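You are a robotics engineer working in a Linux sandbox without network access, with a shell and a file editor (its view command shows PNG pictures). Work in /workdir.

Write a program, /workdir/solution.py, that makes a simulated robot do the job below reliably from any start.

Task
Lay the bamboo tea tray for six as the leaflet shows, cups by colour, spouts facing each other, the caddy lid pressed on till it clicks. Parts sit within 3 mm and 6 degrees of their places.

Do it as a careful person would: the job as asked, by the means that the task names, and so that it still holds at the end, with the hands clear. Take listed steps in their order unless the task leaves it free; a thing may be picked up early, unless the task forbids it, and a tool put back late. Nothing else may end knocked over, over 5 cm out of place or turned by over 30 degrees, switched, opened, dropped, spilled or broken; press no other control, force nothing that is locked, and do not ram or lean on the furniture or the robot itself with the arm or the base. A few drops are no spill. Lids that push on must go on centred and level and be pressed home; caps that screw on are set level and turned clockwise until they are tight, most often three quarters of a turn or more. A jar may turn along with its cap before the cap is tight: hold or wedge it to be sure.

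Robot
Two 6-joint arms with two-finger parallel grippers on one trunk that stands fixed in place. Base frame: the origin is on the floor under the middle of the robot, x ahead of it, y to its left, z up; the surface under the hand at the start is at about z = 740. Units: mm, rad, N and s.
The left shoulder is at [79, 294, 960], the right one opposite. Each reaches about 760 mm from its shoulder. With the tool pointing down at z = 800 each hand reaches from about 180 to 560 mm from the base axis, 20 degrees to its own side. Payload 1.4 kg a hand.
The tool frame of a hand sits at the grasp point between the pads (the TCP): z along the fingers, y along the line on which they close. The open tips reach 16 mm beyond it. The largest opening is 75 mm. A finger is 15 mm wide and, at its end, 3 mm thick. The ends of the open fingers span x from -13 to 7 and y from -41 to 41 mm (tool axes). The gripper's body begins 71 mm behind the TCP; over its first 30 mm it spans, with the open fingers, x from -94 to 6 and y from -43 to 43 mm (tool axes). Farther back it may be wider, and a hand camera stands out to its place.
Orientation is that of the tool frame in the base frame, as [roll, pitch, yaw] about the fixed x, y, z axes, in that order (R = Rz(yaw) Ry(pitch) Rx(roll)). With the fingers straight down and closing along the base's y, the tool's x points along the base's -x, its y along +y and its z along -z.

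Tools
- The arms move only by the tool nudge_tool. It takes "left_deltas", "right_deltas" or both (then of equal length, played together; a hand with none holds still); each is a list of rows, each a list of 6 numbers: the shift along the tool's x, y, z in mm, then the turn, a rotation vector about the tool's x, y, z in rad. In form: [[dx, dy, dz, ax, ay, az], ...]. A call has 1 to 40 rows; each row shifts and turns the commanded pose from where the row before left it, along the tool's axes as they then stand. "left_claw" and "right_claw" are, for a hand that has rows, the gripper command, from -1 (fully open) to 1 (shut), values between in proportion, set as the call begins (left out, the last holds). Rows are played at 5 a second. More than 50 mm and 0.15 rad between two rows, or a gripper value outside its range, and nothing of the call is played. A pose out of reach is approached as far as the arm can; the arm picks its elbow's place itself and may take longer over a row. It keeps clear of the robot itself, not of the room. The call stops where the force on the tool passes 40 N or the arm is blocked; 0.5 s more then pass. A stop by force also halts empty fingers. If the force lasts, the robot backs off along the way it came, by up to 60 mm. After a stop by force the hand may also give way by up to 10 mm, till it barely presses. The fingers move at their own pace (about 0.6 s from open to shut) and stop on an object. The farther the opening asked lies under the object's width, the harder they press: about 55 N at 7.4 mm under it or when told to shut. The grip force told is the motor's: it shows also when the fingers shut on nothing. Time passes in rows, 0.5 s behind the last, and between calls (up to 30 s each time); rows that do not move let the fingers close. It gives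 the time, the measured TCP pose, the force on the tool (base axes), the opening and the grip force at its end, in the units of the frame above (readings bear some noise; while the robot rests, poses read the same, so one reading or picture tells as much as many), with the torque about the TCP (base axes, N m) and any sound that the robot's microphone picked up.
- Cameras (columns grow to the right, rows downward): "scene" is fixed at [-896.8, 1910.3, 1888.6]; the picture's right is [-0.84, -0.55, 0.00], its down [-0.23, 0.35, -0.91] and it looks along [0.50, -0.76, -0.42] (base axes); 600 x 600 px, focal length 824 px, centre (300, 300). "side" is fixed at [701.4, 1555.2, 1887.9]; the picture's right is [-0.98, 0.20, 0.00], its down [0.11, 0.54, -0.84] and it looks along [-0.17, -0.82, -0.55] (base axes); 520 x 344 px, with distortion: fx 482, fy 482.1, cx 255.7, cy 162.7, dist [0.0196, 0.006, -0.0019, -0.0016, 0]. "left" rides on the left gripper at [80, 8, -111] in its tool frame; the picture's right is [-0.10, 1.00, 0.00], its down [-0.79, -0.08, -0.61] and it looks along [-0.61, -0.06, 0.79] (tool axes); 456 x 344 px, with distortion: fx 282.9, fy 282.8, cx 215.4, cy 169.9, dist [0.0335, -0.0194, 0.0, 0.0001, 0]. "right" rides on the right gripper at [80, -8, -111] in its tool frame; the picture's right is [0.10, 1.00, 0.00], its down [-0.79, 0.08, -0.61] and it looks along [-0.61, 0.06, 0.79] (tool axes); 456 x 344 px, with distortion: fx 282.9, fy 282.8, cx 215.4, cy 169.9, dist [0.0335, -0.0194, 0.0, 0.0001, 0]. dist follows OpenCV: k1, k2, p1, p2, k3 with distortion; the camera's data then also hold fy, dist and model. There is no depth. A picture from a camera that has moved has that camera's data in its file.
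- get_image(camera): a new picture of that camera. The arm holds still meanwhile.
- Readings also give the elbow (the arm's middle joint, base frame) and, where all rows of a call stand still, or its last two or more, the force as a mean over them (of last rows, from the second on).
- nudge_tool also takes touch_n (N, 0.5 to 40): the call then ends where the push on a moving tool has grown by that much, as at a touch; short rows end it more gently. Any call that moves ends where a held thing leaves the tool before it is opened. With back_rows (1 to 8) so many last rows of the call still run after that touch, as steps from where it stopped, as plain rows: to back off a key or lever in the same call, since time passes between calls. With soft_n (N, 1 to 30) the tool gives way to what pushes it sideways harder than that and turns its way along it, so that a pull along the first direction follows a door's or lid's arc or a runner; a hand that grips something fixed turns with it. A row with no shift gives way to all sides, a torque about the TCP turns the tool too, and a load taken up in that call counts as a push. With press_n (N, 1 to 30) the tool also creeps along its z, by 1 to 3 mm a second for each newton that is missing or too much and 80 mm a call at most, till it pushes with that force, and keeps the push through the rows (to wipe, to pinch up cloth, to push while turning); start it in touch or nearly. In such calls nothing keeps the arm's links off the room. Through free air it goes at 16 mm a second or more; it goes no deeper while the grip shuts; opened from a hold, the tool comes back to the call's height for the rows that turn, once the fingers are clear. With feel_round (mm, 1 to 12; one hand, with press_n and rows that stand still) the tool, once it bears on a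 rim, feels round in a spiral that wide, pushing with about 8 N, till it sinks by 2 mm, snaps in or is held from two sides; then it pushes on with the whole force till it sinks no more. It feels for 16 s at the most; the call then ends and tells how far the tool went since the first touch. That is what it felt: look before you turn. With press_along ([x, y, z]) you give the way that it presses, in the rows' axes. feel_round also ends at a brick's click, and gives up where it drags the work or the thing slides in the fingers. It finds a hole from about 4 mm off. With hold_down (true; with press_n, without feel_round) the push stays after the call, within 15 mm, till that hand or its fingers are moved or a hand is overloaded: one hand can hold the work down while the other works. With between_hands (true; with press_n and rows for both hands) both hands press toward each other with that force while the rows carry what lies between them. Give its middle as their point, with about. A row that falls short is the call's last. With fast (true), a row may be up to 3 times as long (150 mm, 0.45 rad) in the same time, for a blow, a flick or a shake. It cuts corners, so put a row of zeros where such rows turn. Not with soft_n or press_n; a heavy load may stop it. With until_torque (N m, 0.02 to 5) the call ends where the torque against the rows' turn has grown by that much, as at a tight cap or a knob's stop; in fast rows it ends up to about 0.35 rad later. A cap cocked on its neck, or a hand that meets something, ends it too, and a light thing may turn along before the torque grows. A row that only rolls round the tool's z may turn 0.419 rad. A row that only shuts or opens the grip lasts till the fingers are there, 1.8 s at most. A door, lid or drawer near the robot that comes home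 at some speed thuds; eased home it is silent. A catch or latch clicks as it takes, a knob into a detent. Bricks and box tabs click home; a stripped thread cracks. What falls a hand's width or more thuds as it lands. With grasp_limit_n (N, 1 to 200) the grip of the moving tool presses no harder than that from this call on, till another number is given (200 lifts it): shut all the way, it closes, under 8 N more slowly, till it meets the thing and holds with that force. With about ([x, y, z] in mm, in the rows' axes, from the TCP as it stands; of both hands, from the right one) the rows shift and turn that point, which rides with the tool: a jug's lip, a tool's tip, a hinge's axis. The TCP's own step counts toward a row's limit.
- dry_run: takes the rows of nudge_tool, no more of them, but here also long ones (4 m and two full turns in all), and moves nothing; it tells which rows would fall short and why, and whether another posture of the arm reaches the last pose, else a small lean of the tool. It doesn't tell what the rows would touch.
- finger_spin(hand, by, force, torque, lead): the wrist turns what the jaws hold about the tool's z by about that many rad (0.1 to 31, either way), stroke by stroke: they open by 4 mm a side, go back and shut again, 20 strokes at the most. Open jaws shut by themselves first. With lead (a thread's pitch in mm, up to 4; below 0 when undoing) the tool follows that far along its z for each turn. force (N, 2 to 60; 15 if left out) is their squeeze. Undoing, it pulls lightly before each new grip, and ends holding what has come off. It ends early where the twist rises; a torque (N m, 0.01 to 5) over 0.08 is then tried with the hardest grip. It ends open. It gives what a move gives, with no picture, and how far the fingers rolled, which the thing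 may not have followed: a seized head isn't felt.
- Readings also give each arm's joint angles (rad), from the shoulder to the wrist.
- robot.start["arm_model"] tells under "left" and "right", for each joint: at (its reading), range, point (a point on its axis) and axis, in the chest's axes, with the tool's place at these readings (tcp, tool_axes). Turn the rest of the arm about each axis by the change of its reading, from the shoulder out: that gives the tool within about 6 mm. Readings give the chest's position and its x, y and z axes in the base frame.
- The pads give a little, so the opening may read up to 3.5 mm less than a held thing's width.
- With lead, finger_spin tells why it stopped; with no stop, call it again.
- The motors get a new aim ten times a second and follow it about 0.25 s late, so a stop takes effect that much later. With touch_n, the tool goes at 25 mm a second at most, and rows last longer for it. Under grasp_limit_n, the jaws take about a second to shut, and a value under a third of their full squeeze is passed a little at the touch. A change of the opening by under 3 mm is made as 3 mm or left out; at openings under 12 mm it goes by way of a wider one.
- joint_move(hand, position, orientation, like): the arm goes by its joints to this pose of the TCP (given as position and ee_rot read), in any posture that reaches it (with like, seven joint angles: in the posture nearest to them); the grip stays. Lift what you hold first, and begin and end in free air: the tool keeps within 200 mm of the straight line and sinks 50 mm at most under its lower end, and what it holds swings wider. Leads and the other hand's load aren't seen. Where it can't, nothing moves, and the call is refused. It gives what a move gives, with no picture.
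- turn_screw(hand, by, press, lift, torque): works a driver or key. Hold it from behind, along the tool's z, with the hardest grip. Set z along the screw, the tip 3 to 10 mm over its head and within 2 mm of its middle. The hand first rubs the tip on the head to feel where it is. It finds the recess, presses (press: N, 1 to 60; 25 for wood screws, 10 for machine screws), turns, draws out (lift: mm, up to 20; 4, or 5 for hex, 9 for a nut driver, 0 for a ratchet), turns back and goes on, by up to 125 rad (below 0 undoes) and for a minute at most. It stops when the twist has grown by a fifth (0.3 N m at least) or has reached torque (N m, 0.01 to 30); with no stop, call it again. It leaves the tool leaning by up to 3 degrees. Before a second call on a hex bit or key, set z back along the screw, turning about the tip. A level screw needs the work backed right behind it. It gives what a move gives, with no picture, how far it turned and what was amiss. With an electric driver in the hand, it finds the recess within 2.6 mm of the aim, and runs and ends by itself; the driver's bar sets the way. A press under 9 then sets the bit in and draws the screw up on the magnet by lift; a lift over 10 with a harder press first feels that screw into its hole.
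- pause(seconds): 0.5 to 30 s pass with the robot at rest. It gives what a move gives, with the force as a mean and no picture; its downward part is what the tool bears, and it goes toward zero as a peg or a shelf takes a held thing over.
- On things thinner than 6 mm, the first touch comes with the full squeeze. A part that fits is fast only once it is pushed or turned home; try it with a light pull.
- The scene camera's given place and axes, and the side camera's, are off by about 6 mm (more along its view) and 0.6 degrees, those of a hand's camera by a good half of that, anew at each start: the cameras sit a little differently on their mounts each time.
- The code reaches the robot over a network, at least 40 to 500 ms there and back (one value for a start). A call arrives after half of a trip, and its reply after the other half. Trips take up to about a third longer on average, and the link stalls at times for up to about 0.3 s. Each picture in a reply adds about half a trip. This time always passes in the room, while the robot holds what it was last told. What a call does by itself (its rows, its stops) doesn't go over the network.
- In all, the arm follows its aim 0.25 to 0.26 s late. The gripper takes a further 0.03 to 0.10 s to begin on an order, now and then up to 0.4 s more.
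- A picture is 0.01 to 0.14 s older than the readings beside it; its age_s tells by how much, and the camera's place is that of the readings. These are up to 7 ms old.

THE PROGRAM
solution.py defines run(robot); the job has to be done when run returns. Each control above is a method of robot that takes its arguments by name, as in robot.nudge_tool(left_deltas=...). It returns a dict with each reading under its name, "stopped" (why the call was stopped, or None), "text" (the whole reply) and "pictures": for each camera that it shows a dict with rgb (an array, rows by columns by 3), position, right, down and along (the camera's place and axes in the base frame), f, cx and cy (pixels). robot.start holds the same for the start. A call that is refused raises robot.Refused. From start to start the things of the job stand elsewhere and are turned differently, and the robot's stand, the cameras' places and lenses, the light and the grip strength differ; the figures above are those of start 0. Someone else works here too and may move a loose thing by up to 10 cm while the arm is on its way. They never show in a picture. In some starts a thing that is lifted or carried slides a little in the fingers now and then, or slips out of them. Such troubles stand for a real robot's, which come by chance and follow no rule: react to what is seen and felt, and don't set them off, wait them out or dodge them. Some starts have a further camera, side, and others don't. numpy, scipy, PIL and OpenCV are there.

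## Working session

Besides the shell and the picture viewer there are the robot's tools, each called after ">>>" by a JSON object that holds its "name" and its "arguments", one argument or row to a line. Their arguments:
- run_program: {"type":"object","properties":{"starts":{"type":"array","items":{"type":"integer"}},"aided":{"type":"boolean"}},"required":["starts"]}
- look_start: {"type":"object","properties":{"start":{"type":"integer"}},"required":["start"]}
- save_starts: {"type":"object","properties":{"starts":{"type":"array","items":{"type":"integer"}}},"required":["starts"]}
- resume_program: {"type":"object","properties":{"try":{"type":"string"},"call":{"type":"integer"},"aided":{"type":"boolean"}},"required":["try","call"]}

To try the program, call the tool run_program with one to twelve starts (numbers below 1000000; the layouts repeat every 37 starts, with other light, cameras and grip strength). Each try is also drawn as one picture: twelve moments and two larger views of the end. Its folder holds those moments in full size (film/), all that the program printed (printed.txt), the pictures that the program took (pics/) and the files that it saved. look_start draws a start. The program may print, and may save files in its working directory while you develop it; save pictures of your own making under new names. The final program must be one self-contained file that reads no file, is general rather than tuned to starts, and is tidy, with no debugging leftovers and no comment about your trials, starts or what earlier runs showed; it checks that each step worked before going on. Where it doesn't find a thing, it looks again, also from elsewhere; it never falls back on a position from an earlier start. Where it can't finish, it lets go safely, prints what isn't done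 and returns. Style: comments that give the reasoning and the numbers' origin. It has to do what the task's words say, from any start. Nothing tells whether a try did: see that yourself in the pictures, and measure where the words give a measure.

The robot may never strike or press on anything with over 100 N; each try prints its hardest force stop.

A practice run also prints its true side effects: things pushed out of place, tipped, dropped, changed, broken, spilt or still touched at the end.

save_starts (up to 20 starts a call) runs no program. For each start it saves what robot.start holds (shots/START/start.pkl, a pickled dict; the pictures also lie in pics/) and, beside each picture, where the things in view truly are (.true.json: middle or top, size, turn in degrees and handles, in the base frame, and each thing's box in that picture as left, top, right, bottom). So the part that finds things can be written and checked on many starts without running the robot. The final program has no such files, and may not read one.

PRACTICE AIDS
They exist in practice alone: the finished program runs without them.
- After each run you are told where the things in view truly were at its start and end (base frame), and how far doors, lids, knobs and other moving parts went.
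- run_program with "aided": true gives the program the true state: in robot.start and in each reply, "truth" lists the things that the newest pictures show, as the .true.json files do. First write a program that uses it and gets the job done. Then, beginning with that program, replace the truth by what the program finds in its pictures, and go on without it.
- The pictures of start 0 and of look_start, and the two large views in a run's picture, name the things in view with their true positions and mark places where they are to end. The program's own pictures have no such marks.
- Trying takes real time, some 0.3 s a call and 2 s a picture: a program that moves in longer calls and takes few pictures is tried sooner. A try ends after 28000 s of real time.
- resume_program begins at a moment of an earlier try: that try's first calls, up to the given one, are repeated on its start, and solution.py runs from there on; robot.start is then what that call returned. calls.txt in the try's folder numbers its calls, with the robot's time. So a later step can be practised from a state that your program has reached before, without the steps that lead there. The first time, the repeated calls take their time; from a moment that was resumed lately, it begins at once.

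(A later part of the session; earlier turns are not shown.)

```bash
cd /workdir && cat src/65_planning.py src/90_job.py
```

```text
# ---------------------------------------------------------------------------
# Planning: which arm holds a part how, so that it can both take it and set it down.
# ---------------------------------------------------------------------------

# The jaws stay level, so the tilt at which a standing part is taken is the one at which it is set down.
TILTS = np.array([-0.3, -0.15, 0, 0.1, 0.2, 0.3, 0.4, 0.5, 0.6, 0.7, 0.78, 0.86, 0.94, 1.02, 1.1, 1.2])
HEADINGS = np.arange(48) * 2 * math.pi / 48  # counted from the part's own x
PLAY = 7.0  # room between each open finger and the part
HOVER = 45.0  # least height above a grasp from which the part is looked at
APPROACH = 15.0  # height above a seat's mouth at which a part is set straight
SAFE_LEVEL = TABLE + 125  # for the TCP: the tips are above the brush, and so above anything moved unseen
AWKWARD = 4.0  # above this cost, setting the part down on the way is considered
DEAD_END = 100.0  # the cost of a spot from which no way leads on
FALLEN = 0.3  # a part that leans more is taken across its axis and stood up

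# `grasp` is the tool's pose for taking the part and `heading` its heading for setting it down:
# in its seat, or else on `spot`, where it may be let go leaning ahead by `lean`.
Move = namedtuple("Move", "cost arm grasp heading spot lean", defaults=(None, None, None, None, 0.0))


def cheapest(moves):
    return min(moves, key=lambda move: move.cost, default=Move(np.inf))


def opening_for(kind):
    return min(OPENING, kind.width + 2 * PLAY)


def hover_for(kind):
    return max(HOVER, kind.shape.height - kind.tips + 15)


def grasp_pose(kind, there, heading, tilt):
    """The tool's pose for holding a part that stands `there`, with its axis through the middle of the pads."""
    ahead = np.interp(tilt, [-0.3, 0, 0.35], [-4, 1, 7])
    height = 16.6 * math.cos(tilt) + 5 * abs(math.sin(tilt)) - 5  # over the pads' middle, 5 above the fingertips
    middle = apply(there, UP * (kind.tips + 5)) + UP * height
    return tool_pose(middle - [ahead * math.cos(heading), ahead * math.sin(heading), 0], heading, tilt)


def grip_on(part):
    """The tool's pose in the frame of the part that it holds."""
    return inverse(part.pose(np.eye(4)))


def holding(part, there, heading, lean=0.0):
    """The tool's pose that has the held part standing `there`, or tipped ahead by `lean` and resting on that level."""
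    grip = grip_on(part)
    tool = upright(there[:3, 3], heading - heading_of(grip)) @ grip
    if lean:
        tool = about(apply(there, part.shape.middle), lean * tool[:3, 1]) @ tool
        tool = shifted(tool, (there[2, 3] - part.shape.lowest(part.pose(tool))) * UP)
    return tool


def obstacles(room, part, there, with_tubes=True):
    """What the hand has to keep clear of when it holds the part in this pose."""
    columns = room.columns(but=[part])
    # What the part sits in lies right under the fingertips by design.
    columns = columns[np.hypot(*(columns[:, :2] - there[:2, 3]).T) > 8]
    own = part.shape.columns(there)
    return np.vstack([columns, own[own[:, 3] < 7]]) if with_tubes and part.shape.tubes else columns


def sight_past_platform(eye, point):
    """By how much the line of sight to a point passes before the platform's edge."""
    return point[0] + (eye[0] - point[0]) * max(PLATFORM[2] - point[2], 0) / (eye[2] - point[2]) - PLATFORM[0]


def tool_cost(room, arm, tool, kind, columns, depth=0.0):
    """How awkward it is to hold a part from this pose, `depth` down in a seat; infinite if it can't be done."""
    q = arm.joints(inverse(arm.footing()) @ tool)
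    spare = min((q - JOINT_LOW).min(), (JOINT_HIGH - q).min())
    if spare < 0.02 or not arm.reaches(shifted(tool, max(hover_for(kind), depth + APPROACH) * UP)):
        return np.inf
    gap = room.clearance(arm, tool, opening_for(kind), columns, low=True)
    hidden = max(0, 20 - sight_past_platform(apply(tool, arm.told_mount[:3, 3]) + HOVER * UP, tool[:3, 3]))
    # A tilted camera sees the table badly; a nearly straight elbow and a turned wrist steer badly.
    return (3 * (tilt_of(tool) - 0.1) ** 2 + (hidden / 20) ** 2 + 0.25 * q[5] ** 2 + 0.5 * q[4] ** 2
            + 10 * max(0, 0.45 - spare) ** 2 + 12 / gap ** 1.5 + room.misgivings(arm, tool)) if gap > 1 else np.inf


def grasp_costs(room, arm, part, there, depth=0.0, with_tubes=True):
    """The cost of holding the part `there`, for each tilt and heading."""
    kind, columns, headings = KINDS[part.name], obstacles(room, part, there, with_tubes), HEADINGS + yaw_of(there)
    costs = np.array([[tool_cost(room, arm, grasp_pose(kind, there, heading, tilt), kind, columns, depth)
                       for heading in headings] for tilt in TILTS])
    # The fingers meet a part that leans toward one of them at different heights.
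    return costs + 30 * (there[1, 2] * np.cos(headings) - there[0, 2] * np.sin(headings)) ** 2


def held_costs(room, part, there, depth=0.0, lean=0.0):
    """The same for a part that stays in the fingers as it is now, so that only the heading is free."""
    columns = obstacles(room, part, there, with_tubes=False)
    costs = [tool_cost(room, part.hand, holding(part, there, heading, lean), KINDS[part.name], columns, depth)
             for heading in HEADINGS + yaw_of(there)]
    return np.tile(costs, (len(TILTS), 1))


def best_move(arm, part, pick_costs, put_costs, there):
    """The cheapest pair of grasps for bringing the part `there`; one with a spout is held alike at both ends."""
    if part.shape.tubes:
        i, j = np.unravel_index((pick_costs + put_costs).argmin(), pick_costs.shape)
        k = j
    else:
        i = (pick_costs.min(1) + put_costs.min(1)).argmin()
        j, k = pick_costs[i].argmin(), put_costs[i].argmin()
    grasp = grasp_pose(KINDS[part.name], part.pose(), HEADINGS[j] + yaw_of(part.pose()), TILTS[i])
    return Move(pick_costs[i, j] + put_costs[i, k], arm, grasp, HEADINGS[k] + yaw_of(there))


def free_spots(room, part, on_deck):
    """Bare places on the table, and if asked on the tray's deck, spread out, the roomiest first."""
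    tray, columns = room.tray.pose(), room.columns(but=[part])
    grid = [upright([x, y, TABLE]) for x in range(220, 700, 20) for y in range(-420, 421, 20)]
    # The flat stretches of the deck between the recesses.
    grid += [upright(apply(tray, [x, y, Tray.DECK])) for x in (-46, 46) for y in (-56, 26) if on_deck]
    rooms = [((np.hypot(*(columns[:, :2] - spot[:2, 3]).T) - columns[:, 3]).min(), spot)
             for spot in grid if room.bears(spot, part.shape.radius + 15)]
    spots = []
    for free, spot in sorted(rooms, key=lambda entry: -entry[0]):
        if free > part.shape.extent + 8 and all(flat_distance(spot, other) > 70 for other in spots):
            spots.append(spot)
    return spots


def by_way_of_spot(room, part, spots, pick_costs, put_costs, lean):
    """The first leg of the cheapest way by a spot where the part is set down and taken anew, by either arm.

    The costs are given for each arm. If no way leads on to the seat, any spot that can be reached is named."""
    ways = []
    for spot in spots:
        costs = {arm: grasp_costs(room, arm, part, spot, with_tubes=False) for arm in {*put_costs, *pick_costs}}
        down = {part.hand: held_costs(room, part, spot, lean=lean)} if part.hand else costs
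        for turn in range(0, len(HEADINGS), 2) if part.shape.tubes else [0]:
            there = spot @ upright(ORIGIN, HEADINGS[turn])
            first = cheapest(best_move(arm, part, cost, np.roll(down[arm], -turn, axis=1), there)
                             for arm, cost in pick_costs.items())
            onward = cheapest(best_move(arm, part, np.roll(costs[arm], -turn, axis=1), cost, there)
                              for arm, cost in put_costs.items())
            ways.append(first._replace(cost=first.cost + min(onward.cost, DEAD_END) + 1, spot=there, lean=lean))
    return cheapest(ways)


def leans_for(shape):
    """The leans at which a part may be let go: up to half of that at which it would fall over, or on its side."""
    rocking = [0.13, 0.26] if shape.profile[1, 0] > 0.25 * shape.height else []
    lying = [1.45] if shape.height > 1.4 * shape.radius else []
    return [0.0] + [sign * lean for lean in rocking + lying for sign in (1, -1)]


def righting_move(room, arms, part, there):
    """A grasp across the axis of a part that has fallen over, from which the wrist can stand it up.

    Where there is none, one is named for laying it down in a better direction."""
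    kind, columns, moves = KINDS[part.name], obstacles(room, part, there), []
    bearing, floor = math.atan2(there[1, 2], there[0, 2]), part.shape.lowest(there)
    # Tipped up about the jaws' line, this frame is that of the standing part.
    tipped = pose(there[:3, 3], rot([0, 0, bearing]) @ rot([0, lean_of(there), 0]))
    for sense, tilt, lower in itertools.product((1, -1), np.arange(-0.8, 0.95, 0.075), {0, 15 * (kind.tips > 30)}):
        held_tilt = wrap(tilt + sense * lean_of(there))
        # Near the table, the gripper's body bounds the tilt one way and the camera the other.
        lean = next((lean for lean in leans_for(part.shape) if -0.72 < wrap(held_tilt - lean) < 0.9), None)
        if lean is not None:
            tool = tipped @ grasp_pose(kind, pose(-lower * UP), 0 if sense > 0 else math.pi, held_tilt)
            lift = max(0, floor + 1.5 + 16.6 * math.cos(tilt) + 5 * abs(math.sin(tilt)) - tool[2, 3])
            tool = shifted(tool, lift * UP)
            extra = 6 * abs(lean) + 3 * (wrap(held_tilt - lean) - 0.2) ** 2 + lower / 15 + lift / 3
            moves += [Move(tool_cost(room, arm, tool, kind, columns) + extra, arm, tool) for arm in arms]
    return cheapest(moves)


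def laying_move(room, part, spots, lean):
    """Where to lay the held part on its side so that it can be stood up from there."""
    arm, moves = part.hand, []
    for spot in [spot for spot in spots if spot[2, 3] == TABLE][:8]:
        costs = held_costs(room, part, spot, lean=lean)[0]
        for k in [k for k in range(0, len(HEADINGS), 3) if costs[k] < np.inf]:
            onward = righting_move(room, [arm], part, part.pose(holding(part, spot, HEADINGS[k], lean)))
            moves.append(Move(costs[k] + min(onward.cost, DEAD_END), arm, None, HEADINGS[k], spot, lean))
    return cheapest(moves)


def raised(arm, tool, level):
    """The pose straight above this one at the level, or as near to it as the arm reaches."""
    for rise in np.arange(level - tool[2, 3], 0, -10):
        if arm.reaches(shifted(tool, rise * UP)):
            return shifted(tool, rise * UP)
    return tool


def route(room, arm, goal, width):
    """Joint readings for a way up, across and down to the goal that keeps 20 mm from everything if it can.

    A part is carried no higher than need be, and stays at that level over the goal for a look."""
    start, held, ways = arm.aim(), arm.holds, []
    columns, levels = room.columns(), SAFE_LEVEL + np.array([0, 25, 50])
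    if held:
        columns = room.columns(berth=30)
        levels = TABLE + np.array([45, 60, 75, 90, 110, 130, 160]) + start[2, 3] - held.shape.lowest(held.pose(start))
    for level in [0] * (flat_distance(start, goal) < 30) + list(levels):
        ends = raised(arm, start, level), raised(arm, goal, level)
        first, last = (arm.reading_for(end) for end in ends)
        # An arch of the shoulder lifts the hand and draws it in, away from the wall and the leaflet.
        for arch in (0.0, 0.2, 0.4):
            def at(share):
                lift = arch * math.sin(math.pi * share) * np.array([0, -1, 0, 1, 0, 0])
                return np.clip(first + share * (last - first) + lift, JOINT_LOW - 0.1, JOINT_HIGH + 0.05)

            tools = [arm.tool_at(at(share)) for share in np.linspace(0, 1, 21)]
            gaps = np.array([room.clearance(arm, tool, width, columns, held=held) for tool in tools])
            length = sum(max(np.linalg.norm(b[:3, 3] - a[:3, 3]), 320 * np.linalg.norm(turn_of(a[:3, :3].T @ b[:3, :3])))
                         for a, b in zip(tools, tools[1:]))
            climb = 2 * max(tool[2, 3] for tool in tools) - start[2, 3] - goal[2, 3]
            ways.append(((np.maximum(20 - gaps, 0) ** 2).sum() + 0.05 * length + (0.25 if held else 0.05) * climb,
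                         tools, ends, [at(share) for share in paced(length, 38)]))
    _, tools, ends, across = min(ways, key=lambda way: way[0])
    columns = room.columns()
    if min(room.clearance(arm, tool, width, columns, held=held) for tool in tools[1:]) < -5:
        raise Trouble("there is no free way")
    up = arm.line(start, ends[0], 30) if ends[0] is not start else []
    down = arm.line(ends[1], goal, 30) if ends[1] is not goal and not held else []
    return up + across + down


# ---------------------------------------------------------------------------
# The job, in the leaflet's order.
# ---------------------------------------------------------------------------

LID_TRAVEL = 1.5  # the caddy's lid rests this much higher until it has clicked
TRIES = 14  # moves for the sake of one seat before it is passed over
SETBACKS = 40  # troubles in all before the job is given up


def leaflet_seats(tray):
    """The seats in the order of the steps. Heights, depths and plays follow from the parts' shapes."""
    seat, sunk = functools.partial(Seat, tray), Tray.DECK - Tray.FLOOR
    recesses = [(x, y, Tray.FLOOR) for x, y, _ in Tray.RECESSES]
    teapot = seat("teapot", recesses[0], sunk, 2.2)
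    infuser = seat("infuser", 19.5 * UP, 42.4, 2.0, teapot)
    teapot_lid = seat("teapot lid", 38 * UP, 6.3, 2.1, infuser)
    pitcher = seat("pitcher", recesses[1], sunk, 1.9, yaw=math.pi)  # its spout faces the teapot's
    strainer = seat("strainer", 49 * UP, 9, 2.0, pitcher)
    caddy = seat("caddy", recesses[2], sunk, 1.45)
    caddy_lid = seat("caddy lid", (54 + LID_TRAVEL) * UP, 9.8 - LID_TRAVEL, 1.0, caddy)
    brush = seat("brush", (*Tray.HOLDER, Tray.FLOOR), 21.1, 0.85)
    stands = [seat("stand", recess, sunk, 1.75) for recess in recesses[3:]]
    colours = "green", "white", "blue", "blue", "green", "white"  # the middle row, then the near one, from the left
    cups = [seat(colour + " cup", 11.2 * UP, 4.8, 2.3, stand) for colour, stand in zip(colours, stands)]
    return [teapot, infuser, teapot_lid, pitcher, strainer, caddy, caddy_lid, brush, *stands, *cups]


class Job(Handler):
    def __init__(self, robot):
        super().__init__(robot)
        self.seats, self.clicked, self.setbacks = [], False, 0

    def loose_parts(self):
        """The parts that are not in a seat yet; the brush's stand is no part of the set and stays where it is."""
        seated = [seat.part for seat in self.seats]
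        return [thing for thing in self.room.things[2:] if thing not in seated and thing.name != "brush stand"]

    def pick_costs(self, part):
        """For each arm, the costs of taking the part; one that is held stays in that grasp."""
        if part.hand:
            costs = np.full((len(TILTS), len(HEADINGS)), np.inf)
            costs[:, np.cos(HEADINGS - heading_of(grip_on(part))).argmax()] = 0
            return {part.hand: costs}
        return {arm: grasp_costs(self.room, arm, part, part.pose()) for arm in self.arms}

    def put_costs(self, seat):
        """For each arm, the costs of holding a part in the seat; stretched beyond 520 mm it steers less finely."""
        part, place = Thing(seat.name, KINDS[seat.name].shape), seat.pose()
        return {arm: grasp_costs(self.room, arm, part, place, seat.depth)
                + max(0, flat_distance(place, pose(arm.base)) - 520) ** 2 / 8000 / seat.play for arm in self.arms}

    def choose(self, seat):
        """A part for this seat, such that the other seats of its kind can be served too; None if there is none."""
        parts = [part for part in self.loose_parts() if part.name == seat.name]
        parts = [part for part in parts if part.tray] or parts
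        if len(parts) < 2:
            return next(iter(parts), None)
        others = [other for other in self.seats if other.name == seat.name and not other.part and other is not seat]
        seats, costs = [seat] + others[:len(parts) - 1], {}
        puts = {one: self.put_costs(one) for one in seats}
        for part in parts:
            picks = self.pick_costs(part) if lean_of(part.pose()) < FALLEN else {}
            for one in seats:
                move = cheapest(best_move(arm, part, cost, puts[one][arm], one.pose()) for arm, cost in picks.items())
                costs[part, one] = min(move.cost, 2 * AWKWARD) * (1.01 if one is seat else 1)  # the awkward ones last
        return min(itertools.permutations(parts, len(seats)), key=lambda order: sum(map(costs.get, zip(order, seats))))[0]

    def plan(self, part, seat=None):
        """The next move for bringing a part to a seat, or only out of the way; its cost is infinite if there is none."""
        room = self.room
        if not part.hand and lean_of(part.pose()) > FALLEN:
            return righting_move(room, self.arms, part, part.pose())
        picks, puts, move = self.pick_costs(part), self.put_costs(seat) if seat else {}, Move(np.inf)
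        if seat and not part.doubted:
            direct = {part.hand: held_costs(room, part, seat.pose(), seat.depth)} if part.hand else puts
            move = cheapest(best_move(arm, part, cost, direct[arm], seat.pose()) for arm, cost in picks.items())
        if move.cost > AWKWARD:
            spots = free_spots(room, part, on_deck=bool(seat))
            for lean in leans_for(part.shape) if part.hand and move.cost == np.inf else [0.0]:
                move = cheapest([move, laying_move(room, part, spots, lean) if abs(lean) > 1
                                 else by_way_of_spot(room, part, spots, picks, puts, lean)])
                if move.cost < np.inf:
                    break
        return Move(np.inf) if seat and not part.hand and move.cost > DEAD_END else move

    def serve(self, seat):
        """Make one move for this seat's sake; False if there is none to make."""
        loose = self.loose_parts()
        blockers = [part for part in loose if not part.hand and seat.blocked_by(part)]
        part = next((part for part in loose if part.hand), None)
        if not part:
            part = blockers[0] if blockers else self.choose(seat)
            if not part:
                return seat.name in self.missing() and self.search(seat.name)
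            # Whatever lies on it comes off first.
            part = max((other for other in loose if overlap(other, part)),
                       key=lambda other: apply(other.pose(), other.shape.middle)[2])
        move = self.plan(part, seat if part.name == seat.name and set(blockers) <= {part} else None)
        if move.cost == np.inf:
            return False
        if not part.hand:
            self.pick(part, move)
        if move.spot is not None:
            self.set_down(part, move)
        elif move.heading is not None:
            self.insert(part, move, seat)
        return True

    def take_stock(self):
        """Clear up all doubts, and note which seats are filled."""
        self.clear_doubts()
        for seat in self.seats:
            supported = seat.base() or not seat.under
            if seat.part and not (supported and seat.part in self.room.things and seat.takes(seat.part, 1.25)):
                seat.part = None
                self.clicked &= seat.name != "caddy lid"
            for part in self.loose_parts() if supported and not seat.part else []:
                if seat.takes(part):
                    seat.part, there = part, part.pose()
                    self.room.settle(part, shifted(there, (seat.pose() - there)[2, 3] * UP), SEEN)

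    def undone(self):
        return [seat for seat in self.seats if not seat.part or (seat.name == "caddy lid" and not self.clicked)]

    def work(self):
        """Fill the seats in their order, looking and planning anew after anything that goes wrong."""
        for seat in self.seats:
            seat.tries = 0
        while self.setbacks < SETBACKS:
            try:
                self.take_stock()
                seats = [seat for seat in self.undone() if seat.tries < TRIES and (seat.base() or not seat.under)]
                if not seats:
                    return
                seat = seats[0]
                seat.tries += 1
                if seat.part and not any(arm.holds for arm in self.arms):
                    self.close_caddy(seat)
                elif not self.serve(seat):
                    seat.tries = TRIES
            except Trouble as trouble:
                self.setbacks += 1
                print(f"Trying again, as {trouble}.")

    def close_caddy(self, seat):
        seat.tries += 3
        self.clicked = self.press(seat)
        if self.clicked:
            self.room.settle(seat.part, shifted(seat.part.pose(), -LID_TRAVEL * UP), SEEN)

    def empty_hands(self):
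        """Set down what a hand still holds: on a free spot, or failing that on whatever is under it."""
        for arm in self.arms:
            for _ in range(3):
                with contextlib.suppress(Trouble):
                    if arm.holds and (move := self.plan(arm.holds)).cost < np.inf:
                        self.set_down(arm.holds, move)
            if arm.holds:
                with contextlib.suppress(Trouble), self.then_rising(arm):
                    arm.holds.doubted = True
                    self.lower(arm, arm.foot(), TABLE - OVERSHOOT, 8)
                    self.let_go(arm)

    def inspect(self):
        """Look the tray over, quarter by quarter."""
        for x, y in ((-80, 70), (-60, -60), (60, -60), (80, 70)):
            self.views_of(apply(self.room.tray.pose(), [x, y, 45]), CLOSE)
        self.take_stock()

    def do(self):
        if not any(self.survey() for _ in range(3)):
            print("Not done: the tray was not found.")
            return
        self.seats = leaflet_seats(self.room.tray)
        for _ in range(3):
            self.work()
            self.empty_hands()
            with contextlib.suppress(Trouble):
                self.inspect()
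            if not self.undone():
                break
        for arm in self.arms:
            with contextlib.suppress(Trouble):
                self.drive(arm, arm.park)
        undone = ["the click of the " * bool(seat.part) + seat.name for seat in self.undone()]
        print("Not done: " + ", ".join(undone) + "." if undone else "The tray is laid.")


def run(robot):
    Job(robot).do()
```

```bash
cd /workdir && cat src/70_watching.py
```

```text
# ---------------------------------------------------------------------------
# Keeping track: the first survey, a look before each step, and the search for what has gone.
# ---------------------------------------------------------------------------

# Views for the left arm (place, heading, tilt, opening), mirrored for the right one. The first show the
# tray from differing postures, the others the table beside it; shut fingers hide other strips than open ones.
SURVEY = [((300, 140, 965), -0.55, 0.05, 75), ((340, -30, 900), -0.25, 0.3, 75), ((440, 130, 920), -1.3, 0.1, 75),
          ((520, 190, 915), 0.9, 0.2, 13), ((480, 290, 920), 0.0, 0.25, 13), ((320, 320, 970), 0.0, 0.05, 13),
          ((310, 190, 960), 1.25, 0.0, 13), ((430, 370, 930), 0.0, 0.1, 75), ((250, 370, 950), 0.0, -0.1, 75)]
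# Places whose wide views cover the table, in the order of a round.
ROUND = [(x, y * sign, TABLE) for sign in (1, -1) for x, y in
         ((300, 200), (300, 420), (480, 440), (650, 400), (620, 200), (450, 220), (450 + 150 * sign, 0))]
# Ways to look at a place, the best first: the hand's tilt, and by what factor it then stands farther off.
OUTLOOKS = (0.2, 1), (0, 1), (0.45, 1.1), (0.55, 1.45), (0.7, 1.8), (-0.25, 1)
CLOSE, WIDE = 260.0, 370.0  # distances of the camera; even from close by the fingertips are above all things
# The arms work lower down than they were calibrated, where their model errs by some mm more.
AT_WORK = Picture.SLACK * [1, 1, 1, 1.5, 1.5, 1.5, 30, 15, 15]
FAILED, STOPPED = 0.8, 8.0  # weights of mishaps: a step that did not work, and a way on which the arm met something


def viewpoints(room, arm, place, distance):
    """Poses from which this hand sees a place from sides well apart, each with a rank (0 is best)."""
    bearing, columns, found = math.atan2(*(place - arm.base)[1::-1]), room.columns(), []
    # The line of sight passes short of the fingertips, or of what they hold.
    slant, distance = (0.24, distance + 60) if arm.holds else (0.44, distance)
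    eye = distance * np.array([math.sin(slant), 0, -math.cos(slant)])
    for turn in (0, 0.8, -0.8, 0.4, -0.4, 1.2, -1.2, 1.6, -1.6):
        for rank, (tilt, farther) in enumerate(OUTLOOKS):
            frame = tool_pose(place, bearing + turn, tilt)
            tool = frame @ pose(farther * eye - arm.told_mount[:3, 3])
            if (all(abs(wrap(heading_of(tool) - heading_of(other))) > 0.6 for _, other in found)
                    and sight_past_platform(apply(frame, eye), place) > 5 and arm.reaches(tool)
                    and room.misgivings(arm, tool) < STOPPED
                    and room.clearance(arm, tool, OPENING, columns, held=arm.holds) > 15):
                found.append((rank + 2 * bool(arm.holds), tool))
    return found


class Watcher:
    """Knows where everything is, and moves the hands about among it."""

    def __init__(self, robot):
        self.robot, self.arms = robot, [Arm(robot, "left"), Arm(robot, "right")]
        self.room = None
        self.lost = []  # parts that have gone and are yet to be searched for: their names and last places

    def picture(self, arm):
        return Picture(arm, self.robot.get_image(camera=arm.name)["pictures"][arm.name])

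    def survey(self):
        """Calibrate both arms and find the tray and the parts; False if the pictures don't agree."""
        self.room, pictures, trays = None, [], []
        views = {arm: [self.picture(arm)] for arm in self.arms}
        self.arms[1].glide(self.arms[1].park)
        for arm in self.arms:
            for (x, y, z), heading, tilt, width in SURVEY:
                arm.glide(tool_pose([x, y * arm.sign, z], heading * arm.sign, tilt), claw=claw_for(width))
                views[arm].append(self.picture(arm))
            arm.glide(arm.park)
            calibrate_mount(arm, views[arm])
            trays.append(calibrate_joints(arm, views[arm]))
            pictures += views[arm]
        if any(seen is None for seen in trays) or flat_distance(*trays) > 25:
            return False
        # Each arm's errors are bent until it sees the tray midway between the two findings.
        common = upright((trays[0][:3, 3] + trays[1][:3, 3]) / 2, yaw_of(blend(*trays, 0.5)))
        tray = Thing("tray", Tray())
        for arm, seen in zip(self.arms, trays):
            tray.put(seen, (0.1, 0.1, 0.1, 0.0005, 0.0005, 0.0005))
            offset = inverse(seen) @ common
            tray.error.mean = np.concatenate([offset[:3, 3], turn_of(offset[:3, :3])])
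            fit(views[arm], [tray], [tray.error, arm.joint_error] + [one.slack for one in views[arm]], (6, 6, 4, 3))
            calibrate_colour(arm, views[arm], tray)
        tray.put(common, TRAY_SPREAD)
        self.room = Room(tray)
        self.adjust(pictures, FINE)
        # A tray that was moved meanwhile leaves some pictures at odds with the rest.
        if any(total > 100 and found < PRESENT * total for found, total in (support([one], tray) for one in pictures)):
            return False
        self.room.measure(pictures)
        for _ in range(2):
            if self.find_missing(pictures):
                self.adjust(pictures, COARSE[2:])
        for thing in self.room.things:
            if not thing.tray:
                thing.put(thing.pose(), TRAY_SEEN if thing is tray else SEEN)
        self.lost = [(name, None) for name, count in self.missing().items() for _ in range(count)]
        return True

    def adjust(self, pictures, reaches):
        """Fit all things and both arms' errors to all pictures at once."""
        things = self.room.things
        unknowns = [thing.error for thing in things] + [picture.slack for picture in pictures]
        unknowns += [error for arm in self.arms for error in (arm.joint_error, arm.mount_error)]
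        fit(pictures, things, unknowns, reaches, things, fingers=True)

    def missing(self):
        counts = {name: kind.count - len(self.room.named(name)) for name, kind in KINDS.items()}
        return {name: count for name, count in counts.items() if count}

    def brush_places(self):
        """Little of the brush differs from the table in colour, so it is looked for in its stand first."""
        return [shifted(stand.pose(), 5 * UP) for stand in self.room.named("brush stand") if "brush" in self.missing()]

    def find_missing(self, pictures):
        """Add the missing parts that these pictures show standing on the table, and return them."""
        room, known = self.room, len(self.room.things)
        wanted = {name: count for name, count in self.missing().items() if name != "brush"}
        room.things += find_parts(pictures, wanted, room) if wanted else []
        for place in self.brush_places():
            brush = Thing("brush", BRUSH, place, (1.5, 1.5, 0.5, 0.04, 0.04, 0.1))
            views = best_views(pictures, brush, room.things)
            fit(views, [brush], [brush.error], FINE, room.things)
            if borne_out(views, brush, room.things) > 0.3:
                room.things.append(brush)
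        return room.things[known:]

    def look(self, arm, focus=None, judging=True):
        """Take a picture and bring up to date where the hand is, how it holds its part, and all in view.

        Only the `focus` is followed if it has moved by more than a few mm. Other things are
        then put in doubt, unless not `judging` because an unknown thing may be hiding them."""
        picture, scene, tray, held = self.picture(arm), self.room.things, self.room.tray, arm.holds
        slack, verdicts = picture.slack, {}
        slack.value, slack.spread = arm.local_error.copy(), AT_WORK
        if held:
            verdicts[held] = borne_out([picture], held, scene) > SURE or refit_held(picture, held, scene)
        in_view = [thing for thing in scene if not thing.hand and len(picture.outline(thing, scene)[0]) >= 12]
        fit([picture], in_view, [slack], COARSE[1:], scene)
        if np.linalg.norm((picture.tool() - arm.tool())[:3, 3]) > 9:  # more than the arm errs by: a thing has moved
            slack.value = arm.local_error.copy()
        if focus:
            spread = np.maximum(focus.error.spread, ON_TABLE if lean_of(focus.pose()) < FALLEN else 0)
            verdicts[focus] = refit([picture], focus, scene, spread, [pose()] + [pose(6 * way) for way in circle(4)])
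        in_view = [thing for thing in in_view + [held] if thing and verdicts.get(thing, True)]
        before = {thing: thing.error.value.copy() for thing in in_view}
        fit([picture], in_view, [slack] + [thing.error for thing in in_view], FINE, scene)
        arm.local_error = slack.value
        for thing in in_view:
            found, total = support([picture], thing, scene)
            judged = judging and thing.name in KINDS and math.dist(picture.camera()[:3, 3], thing.pose()[:3, 3]) < 400
            if found < ABSENT * total:
                thing.error.value = before[thing]
            if ((judged or thing is tray) and thing.false_alarms < 3
                    and total >= 40 and not ABSENT * total < found < PRESENT * total):
                verdicts.setdefault(thing, found > PRESENT * total)
        tray.doubted = not verdicts.pop(tray, not tray.doubted)
        for thing, there in verdicts.items():
            if not (thing.tray and tray.doubted):
                thing.doubted = not there
        return picture

    def check(self, arm, focus=None, base=None):
        """Look, and break off the step if something is not where it was.

        With a part in the hand, only that part, the tray and the `base` that it is to go on matter."""
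        self.look(arm, focus)
        if arm.holds and arm.holds.doubted:
            arm.grip(0)
            self.went(arm, True)
        for thing in (arm.holds, self.room.tray, base) if arm.holds else self.room.things:
            if thing and thing.doubted:
                raise Trouble("the " + thing.name + " is not where it was")

    def travel(self, arm, goal, width=None):
        """Park the other arm and move this one to a pose, setting the opening of its empty fingers."""
        for other in self.arms:
            if other is not arm and flat_distance(other.tool(), other.park) > 25:
                self.drive(other, other.park)
        self.drive(arm, goal, width)

    def drive(self, arm, goal, width=None):
        if flat_distance(arm.tool(), goal) > 60:
            arm.local_error = np.zeros(9)  # it held for the old posture only
        options = {} if width is None or arm.holds else {"claw": claw_for(width)}
        width = max(arm.width, width) if options else arm.width
        self.went(arm, arm.steer(route(self.room, arm, goal, width), **options), goal)

    def went(self, arm, completed, goal=None):
        """Check a move: that the part is still in the fingers, and that nothing stopped the arm."""
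        part = arm.holds
        if part and not completed:
            arm.grip(0)  # gives empty fingers the time to shut
        if part and arm.width < KINDS[part.name].width / 3:
            there = part.pose()
            fall = max(part.shape.lowest(there) - self.room.top_under(there[:3, 3]), 0)
            self.room.settle(part, shifted(there, -fall * UP), LET_GO)
            arm.holds, part.doubted = None, True
            raise Trouble("the " + part.name + " slipped out of the fingers")
        if not completed:
            self.room.mishaps.append((arm, arm.tool() if goal is None else goal, STOPPED))
            raise Trouble("the " + arm.name + " arm was stopped")

    def views_of(self, place, distance, count=1, judging=True):
        """Look at a place from up to so many sides, with the hand that sees it best."""
        place = np.maximum(place, [-np.inf, -np.inf, TABLE + 25])
        options = {arm: viewpoints(self.room, arm, place, distance)[:count] for arm in self.arms}
        arm = max(self.arms, key=lambda arm: (sum(10 - rank for rank, _ in options[arm]), arm.sign * place[1]))
        pictures = []
        for _, tool in options[arm]:
            with contextlib.suppress(Trouble):  # a view that can't be reached is done without
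                self.travel(arm, tool, OPENING)
                pictures.append(self.look(arm, judging=judging))
        return pictures

    def relocate_tray(self):
        """Find the tray anew; what lies on it has gone along."""
        tray, before = self.room.tray, self.room.tray.pose()
        for offset in np.vstack([ORIGIN, 80 * circle(4)]):
            for picture in self.views_of(before[:3, 3] + offset, WIDE):
                picture.slack.value, picture.arm.local_error = np.zeros(9), np.zeros(9)
                guesses = [pose()] + [inverse(tray.pose()) @ guess for guess in tray_guesses(picture, 3)]
                if refit([picture], tray, self.room.things, TRAY_SPREAD, guesses):
                    tray.false_alarms += flat_distance(before, tray.pose()) < 5
                    tray.doubted = False
                    return
        raise Trouble("the tray can't be found")

    def examine(self, part, follow=True):
        """Look at a part from three sides and note how it stands or lies; False if it isn't there."""
        room, known, before = self.room, self.room.things, part.pose()
        room.things = [thing for thing in known if thing is not part]
        pictures = self.views_of(apply(before, part.shape.middle), CLOSE, 3, judging=False)
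        if room.tray.doubted:
            room.things = known
            raise Trouble("the tray is not where it was")
        evidence = locate(pictures, part, room) if pictures else 0.0
        there, spread = part.pose(), LYING
        moved = math.dist(there[:3, 3], before[:3, 3])
        # The leaflet's print can mimic over half of an outline, so a new place needs more evidence.
        if (evidence < (PRESENT if part in known and moved < 8 else 0.63)
                or any(math.dist(other.pose()[:3, 3], there[:3, 3]) < 8 for other in room.named(part.name))):
            return False
        if follow and math.dist(apply(there, part.shape.middle), apply(before, part.shape.middle)) > 25:
            return self.examine(part, False)  # it was seen only from the side of the pictures
        for level in (TABLE, TABLE + Tray.FLOOR, TABLE + Tray.DECK):
            if abs(there[2, 3] - level) < 2.9 and lean_of(there) * part.shape.ball < 2.5:
                there, spread = upright([*apply(there, part.shape.middle)[:2], level], yaw_of(there)), SEEN
        room.settle(part, there, spread)
        room.things.append(part)
        part.doubted = False
        part.false_alarms += moved < 3
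        return True

    def search(self, name, last_place=None):
        """Look for a missing part, round its last place first and then all over the table; True if it is found."""
        room, kind, pictures, tried = self.room, KINDS[name], [], []
        if name == "brush" and any(self.examine(Thing(name, BRUSH, place, LET_GO)) for place in self.brush_places()):
            return True
        places = ROUND if last_place is None else [*last_place + 90 * circle(4), *ROUND]
        for number, place in enumerate(places, 1):
            pictures += self.views_of(place, WIDE)
            for score, point in sightings(pictures, name, room, room.area())[:5] if pictures else []:
                # Faint traces of the colour are followed up only when nothing better has turned up.
                if (score > 0.3 or number == len(places)) and all(math.dist(point[:2], one) > 30 for one in tried):
                    tried.append(point[:2])
                    if self.examine(Thing(name, kind.shape, resting_poses(kind, point, room)[0], LET_GO)):
                        return True
        return False

    def clear_doubts(self):
        """Find out about all that is in doubt, from the bottom up, and then search for what has gone."""
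        room = self.room
        for _ in range(30):
            doubted = [thing for thing in room.standing() if thing.doubted]
            if room.tray.doubted:
                self.relocate_tray()
            elif doubted:
                part = min(doubted, key=lambda thing: thing.pose()[2, 3])
                last_place = part.pose()[:3, 3]
                if not self.examine(part):
                    self.lost.append((part.name, last_place))
            elif self.lost:
                if self.lost[-1][0] in self.missing():
                    self.search(*self.lost[-1])
                self.lost.pop()
            else:
                return
```

```bash
cd /workdir && cat src/80_handling.py; cat g10.py; cat ex28.py
```

```text
# ---------------------------------------------------------------------------
# Handling: taking a part, setting it down or into its seat, pressing the caddy's lid home.
# ---------------------------------------------------------------------------

SQUEEZE = 35  # N; ample for the heaviest part, and still gentle to the thin ones
OVERSHOOT = 2.0  # a part is lowered this much too far, which the soft arm turns into under 1 N
GENTLY, FIRMLY = 4.0, 11.0  # strides of lowering: to feel a touch, and to overcome the joints' or a seat's friction
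HOP_HEIGHT = 4.5  # over a seat's mouth; the arm scatters by 1.2 mm in height
NEAR_ENOUGH = 2.4  # the task's 3 mm, less what a picture may err by
FINGERTIPS = np.array([2.0, 0.0, 16.6])


class Seat:
    """Where a part belongs: a place on the tray, or a height in the part of the seat `under` it.

    The part goes in by `depth` and has `play` to each side."""

    def __init__(self, tray, name, place, depth, play, under=None, yaw=0.0):
        self.tray, self.name, self.rest, self.under = tray, name, upright(place, yaw), under
        self.depth, self.play = depth, play
        self.part, self.tries = None, 0

    def base(self):
        return self.under and self.under.part

    def nominal(self):
        return (self.under.nominal() if self.under else self.tray.pose()) @ self.rest

    def pose(self):
        return self.base().pose() @ self.rest if self.base() else self.nominal()

    def askew(self, part):
        """By how much a part with a spout is turned from its direction."""
        return abs(yaw_of(inverse(self.nominal()) @ part.pose())) if part.shape.tubes else 0.0

    def takes(self, part, leniency=1.0):
        """Whether the part is down in this seat, within the task's 3 mm and 6 degrees."""
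        there, place = part.pose(), self.pose()
        errors = [flat_distance(there, place) / 2.8, flat_distance(there, self.nominal()) / 2.9, lean_of(there) / 0.11,
                  abs(there[2, 3] - place[2, 3]) / min(self.depth / 2, 3.5), self.askew(part) / 0.09]
        return part.name == self.name and not part.hand and max(errors) < leniency

    def blocked_by(self, part):
        """Whether this part lies in the seat or too close to it."""
        place, columns = self.pose(), part.shape.columns(part.pose())
        apart = np.hypot(*(columns[:, :2] - place[:2, 3]).T) - columns[:, 3] - KINDS[self.name].shape.radius
        return bool(((apart < 12) & (columns[:, 2] > place[2, 3])).any())

    def aim(self, misses, heading):
        """How far off the seat's middle, as the pictures show it, to aim the part's foot.

        At first only by enough that errors don't add up in a stack. After `misses`, at which the part met the rim,
        it is where the part is likeliest to enter: pictures err more along the camera's heading than across it."""
        if not misses:
            back = (self.nominal() - self.pose())[:3, 3] * [1, 1, 0]
            length = np.linalg.norm(back) + 1e-9
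            return back / length * np.clip(length + self.play - NEAR_ENOUGH, 0, self.play) / 2
        errors = np.mgrid[-3:3.1:0.3, -3:3.1:0.3, :1].reshape(3, -1).T
        places = errors @ rot([0, 0, heading]).T

        def enters(offset, blur):
            return 1 / (1 + np.exp((np.hypot(*(places - offset).T[:2]) - self.play) / blur))

        odds = (1 + ((errors / [0.7, 0.4, 1]) ** 2).sum(1) / 4) ** -3
        for miss in misses:
            odds *= 1.02 - enters(miss, 0.15)
        return max(places, key=lambda place: odds @ enters(place, 0.3))


class Handler(Watcher):
    """Moves single parts, and checks each step by feel or by sight."""

    def give_up(self, arm, part, reason):
        """A part in doubt is looked at closely, or else set down and taken anew."""
        self.room.mishaps.append((arm, arm.tool(), FAILED))
        part.doubted = True
        raise Trouble(reason)

    @contextlib.contextmanager
    def then_rising(self, arm):
        """However the work down there ends, the hand goes straight up from it, slowly at first."""
        try:
            yield
        finally:
            start = arm.aim()
            top = raised(arm, start, start[2, 3] + HOVER)
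            self.went(arm, arm.steer([arm.reading_for(blend(start, top, share))
                                      for share in (0.05, 0.14, 0.3, 0.52, 0.78, 0.95, 1)]))

    def home_in(self, arm, point, place):
        """Bring a point of the tool frame to a place in free air, as the readings tell it."""
        for _ in range(4):
            self.went(arm, arm.hop(point, place))
            if np.linalg.norm((apply(arm.tool(), point) - place) / [1.5, 1.5, 4]) < 1:
                break

    def lower(self, arm, point, level, stride=GENTLY):
        """Lower a point of the tool frame to a level for as long as it follows; returns its height over that.

        The force readings are too rough to tell a touch. The command gets at most
        `stride` ahead of the point instead, which presses with a third of a newton for each mm."""
        stride *= max(1, flat_distance(arm.tool(), pose(arm.base)) / 480) ** 2  # a stretched arm is softer
        height, lag = apply(arm.tool(), point)[2] - level, 0.0
        while height > 0.8 and lag < 0.68 * stride:
            drop = min(stride - lag, max(0.75 * height, min(height, 3)))
            self.went(arm, arm.step(point, -drop))
            sunk = height - (apply(arm.tool(), point)[2] - level)
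            height, lag = height - sunk, drop - sunk + lag * (sunk < 0.7 * drop)
        return height

    def pick(self, part, move):
        arm, kind, planned = move.arm, KINDS[part.name], part.pose()
        pads = (kind.tips + 5) * UP
        self.travel(arm, raised(arm, move.grasp, move.grasp[2, 3] + hover_for(kind)), opening_for(kind))
        self.check(arm, part)
        shift = apply(part.pose(), pads) - apply(planned, pads)
        if np.linalg.norm(shift) > 6 or (part.shape.tubes and abs(yaw_of(inverse(planned) @ part.pose())) > 0.12):
            raise Trouble("the " + part.name + " has been moved")
        grasp = shifted(move.grasp, shift)
        clear = part.shape.columns(part.pose())[:, 2].max() + 3 - apply(grasp, FINGERTIPS)[2]
        with self.then_rising(arm):
            self.home_in(arm, ORIGIN, grasp[:3, 3] + clear * UP)
            if self.lower(arm, ORIGIN, grasp[2, 3], FIRMLY) > 4:
                self.give_up(arm, part, "a finger has met something")
            arm.grip(0, grasp_limit_n=SQUEEZE)
            if abs(arm.width - kind.width) > 6:
                arm.grip(opening_for(kind))
                self.give_up(arm, part, "the fingers have missed the " + part.name)
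            # Shutting has centred the part between the pads and laid it along them.
            tool, there = arm.tool(), part.pose()
            across, axis, middle = tool[:3, 1], there[:3, 2], apply(there, pads)
            there = about(middle, (axis @ across) * np.cross(across, axis)) @ there
            part.move(shifted(there, ((tool[:3, 3] - middle) @ across) * across), IN_HAND, hand=arm)
            arm.holds, part.false_alarms = part, 0
            for either in self.arms:
                either.clicked = False

    def approach(self, arm, tool, height):
        """Glide to a height above this pose, unless the way the part now sits in the fingers rules it out."""
        part, above = arm.holds, shifted(tool, height * UP)
        columns = obstacles(self.room, part, part.pose(tool), with_tubes=False)
        if (not arm.reaches(tool, -0.04) or not arm.reaches(above, -0.04)
                or self.room.clearance(arm, shifted(tool, 2 * UP), arm.width, columns, low=True) < 0):
            raise Trouble("the " + part.name + " has shifted in the fingers")
        self.went(arm, arm.glide(above, 15))

    def let_go(self, arm):
        part, arm.holds = arm.holds, None
        self.room.settle(part, part.pose(), LET_GO)
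        arm.grip(min(OPENING, arm.width + 12))

    def verify(self, arm, part, place, play):
        """Look whether a part stands at its place, and put it in doubt if not.

        One picture hardly tells how far off a slim part is, so the test is whether
        it shows the part at the place about as well as in the pose that fits best."""
        picture = self.look(arm, part)
        scene, lean = [thing for thing in self.room.things if thing is not part], 0.005 * part.shape.height / part.shape.radius
        standing = Thing(part.name, part.shape, upright(place, yaw_of(part.pose())), (play / 2, play / 2, 0.8, lean, lean, 0.03))
        fit([picture], [standing], [standing.error], (6,) + FINE, scene)
        part.doubted |= borne_out([picture], standing, scene) < 0.8 * borne_out([picture], part, scene)
        if not part.doubted:
            self.room.settle(part, standing.pose(), SEEN)

    def set_down(self, part, move):
        """Set the held part down on a free spot; by feel alone if it isn't clear how it sits in the fingers."""
        arm = move.arm
        self.travel(arm, shifted(holding(part, move.spot, move.heading, move.lean), APPROACH * UP))
        self.look(arm)
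        if self.room.tray.doubted:
            raise Trouble("the tray is not where it was")
        tool, doubt = holding(part, move.spot, move.heading, move.lean), 20 * part.doubted
        self.approach(arm, tool, APPROACH + doubt)
        with self.then_rising(arm):
            if self.lower(arm, ORIGIN, tool[2, 3] + 3 + doubt, FIRMLY) > 4:
                self.give_up(arm, part, "something is in the way of the " + part.name)
            self.lower(arm, ORIGIN, tool[2, 3] - OVERSHOOT)
            self.let_go(arm)
        if move.lean or doubt:
            part.doubted = True
        else:
            self.verify(arm, part, [*part.pose()[:2, 3], move.spot[2, 3]], 6)
            there = part.pose()
            part.doubted |= abs(there[2, 3] - move.spot[2, 3]) > 3
            self.room.settle(part, upright([*there[:2, 3], move.spot[2, 3]], yaw_of(there)), SEEN)

    def line_up(self, arm, seat, heading, aim):
        """Hop until a picture shows the held part straight and just over the seat's mouth."""
        part, held_up = arm.holds, 0
        for attempt in range(12):
            mouth, patience = shifted(seat.pose(), aim + seat.depth * UP), 1 + attempt / 8
            height = part.pose()[2, 3] - mouth[2, 3]
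            straight = max(lean_of(part.pose()) / 0.025, seat.askew(part) / 0.035) < patience
            held_up = held_up + 1 if attempt and height > HOP_HEIGHT + 7 else 0
            if held_up == 2:
                self.lost += [(name, mouth[:3, 3]) for name in self.missing()]
                raise Trouble("something is in the way of the " + part.name)
            centred = flat_distance(part.pose(), mouth) < max(0.6, 0.45 * seat.play) + 0.1 * (attempt - 1)
            if attempt and straight and centred and not held_up:
                break
            if part.shape.tubes:
                heading = yaw_of(seat.nominal()) + heading_of(grip_on(part))
            if not straight or height > APPROACH:
                self.approach(arm, holding(part, shifted(seat.pose(), aim), heading), seat.depth + APPROACH)
                self.check(arm, base=seat.base())
            self.went(arm, arm.hop(arm.foot(), seat.pose()[:3, 3] + aim + (seat.depth + HOP_HEIGHT) * UP))
            self.check(arm, base=seat.base())

    def insert(self, part, move, seat):
        """Lower the held part into its seat and let go; where it meets the rim, it is lifted and aimed anew."""
        arm, misses, drifts = move.arm, [], [ORIGIN]  # a stretched arm drifts aside on the way down, alike each time
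        down = min(0.62 * seat.depth, 12)  # the fingertips may meet the rim before the part is all the way in
        spared = np.clip(seat.depth - 7.5, -OVERSHOOT, 2)  # a part that is well inside needn't be lowered all the way
        self.travel(arm, shifted(holding(part, seat.pose(), move.heading), (seat.depth + APPROACH) * UP))
        self.check(arm, base=seat.base())
        with self.then_rising(arm):
            for attempt in range(8):
                self.line_up(arm, seat, move.heading, seat.aim(misses, move.heading) - np.mean(drifts, axis=0))
                level, lined_up = seat.pose()[2, 3] + spared, (part.pose() - seat.pose())[:3, 3]
                if down < self.lower(arm, arm.foot(), level) + spared < seat.depth - 0.7:
                    self.lower(arm, arm.foot(), level, FIRMLY)  # it has begun to enter, and only rubs
                self.check(arm, base=seat.base())
                offset = (part.pose() - seat.pose())[:3, 3]
                near = flat_distance(part.pose(), seat.nominal()) < NEAR_ENOUGH + 0.06 * attempt
                if arm.clicked or (offset[2] < down and near and seat.askew(part) < 0.06):
                    self.let_go(arm)
                    break
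                if down < offset[2] < seat.depth + 1.5:  # any higher, and it was only the joints' friction
                    misses.append(offset)
                if offset[2] > seat.depth - 0.7:  # any lower, and the seat itself has pushed it aside
                    drifts.append((offset - lined_up) * [1, 1, 0])
                self.went(arm, arm.step(arm.foot(), seat.depth + 10 - offset[2]))
            else:
                self.give_up(arm, part, "the " + part.name + " does not go into its seat")
        self.verify(arm, part, seat.pose()[:3, 3], seat.play)
        part.doubted |= not seat.takes(part)

    def press(self, seat):
        """Push on the lid's middle with the shut fingertips, step by step harder; True if it has clicked."""
        lid = seat.part
        costs = {arm: grasp_costs(self.room, arm, lid, lid.pose()) for arm in self.arms}
        move = cheapest(best_move(arm, lid, cost, cost, lid.pose()) for arm, cost in costs.items())
        arm = move.arm

        def top(height):
            return apply(lid.pose(), lid.shape.height * UP) + height * UP

        self.travel(arm, pose(top(30), move.grasp[:3, :3]) @ pose(-FINGERTIPS), 0)
        self.check(arm, lid)
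        with self.then_rising(arm):
            self.home_in(arm, FINGERTIPS, top(6))
            self.lower(arm, FINGERTIPS, top(-3)[2])
            for force in range(4, 33, 4):  # push fits take up to 30 N
                # The catch may take early, even while the lid is set on; a firm push after that brings it home.
                home = force >= 16 and any(either.clicked for either in self.arms)
                completed = arm.push(FINGERTIPS, force)
                if home or not completed:
                    break
            if completed:
                arm.push(FINGERTIPS, force / 2)
                arm.push(FINGERTIPS, 0)
        lid.doubted = not any(either.clicked for either in self.arms)
        return not lid.doubted


from rep import *
import sys
CASES=[('028_start16',519,'brush'),('028_start17',427,'brush'),('028_start17',464,'brush'),('028_start13',66,'teapot'),('028_start17',194,'pitcher'),('028_start14',426,'green cup'),('028_start12',412,'pitcher'),('028_start16',160,'pitcher'),('028_start17',231,'caddy'),('028_start15',225,'strainer'),('028_start13',225,'caddy lid'),('028_start13',341,'stand'),('028_start14',237,'strainer'),('028_start12',79,'stand'),('028_start17',450,'stand')]
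def case(run,n,name):
    r=Run(run);j,a,p,f=r.job(n);e=[e for e in r.L if e['kind'] in('fill','look','examine') and e['before']['n']>=n and not(e['kind']=='look' and e['after']['n']==n)][0]
    restore(j,pickle.loads(pickle.dumps(e['before'])));part=max(j.room.named(name),key=lambda t:lean_of(t.pose()))
    return j,part,p
if __name__=='__main__':
    ims=[]
    for c in CASES:
        j,part,p=case(*c);im=draw(p,[part],j.room.things,around=part,w=170,size=240);cv2.putText(im,c[0][-2:]+' '+c[2],(4,14),0,.5,(255,255,0),1);ims.append(im)
    sheet(ims,5)
# development: let go of chosen parts in mid-carry, to practise the recovery
_T["cap"]=3000
def DEV(j):
    rng=np.random.default_rng(int(abs(j.robot.start["left_position"][0]*10)))
    names=["teapot","infuser","teapot lid","pitcher","strainer","caddy","caddy lid","brush","stand","green cup"]
    todo=set(rng.choice(names,6,replace=False)); old=Watcher.drive
    def drive(self,arm,goal,width=None):
        if arm.holds and arm.holds.name in todo:
            todo.discard(arm.holds.name); way=route(self.room,arm,goal,arm.width); k=int(rng.uniform(.15,.8)*len(way))+1
            arm.steer(way[:k]); say("DROP PRINT",arm.holds.name,arm.holds.pose()[:3,3])
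            arm.steer(way[k:k+2] or way[-1:],claw=claw_for(min(75,arm.width+5))); self.went(arm,False)
        old(self,arm,goal,width)
    Watcher.drive=drive
    old_work=Job.undone
    def undone(self):
        u=old_work(self)
        return [s for s in u if self.seats.index(s) in (0,1,2,3,4,5,6,7,8,14)]
    Job.undone=undone
    j.do()
```

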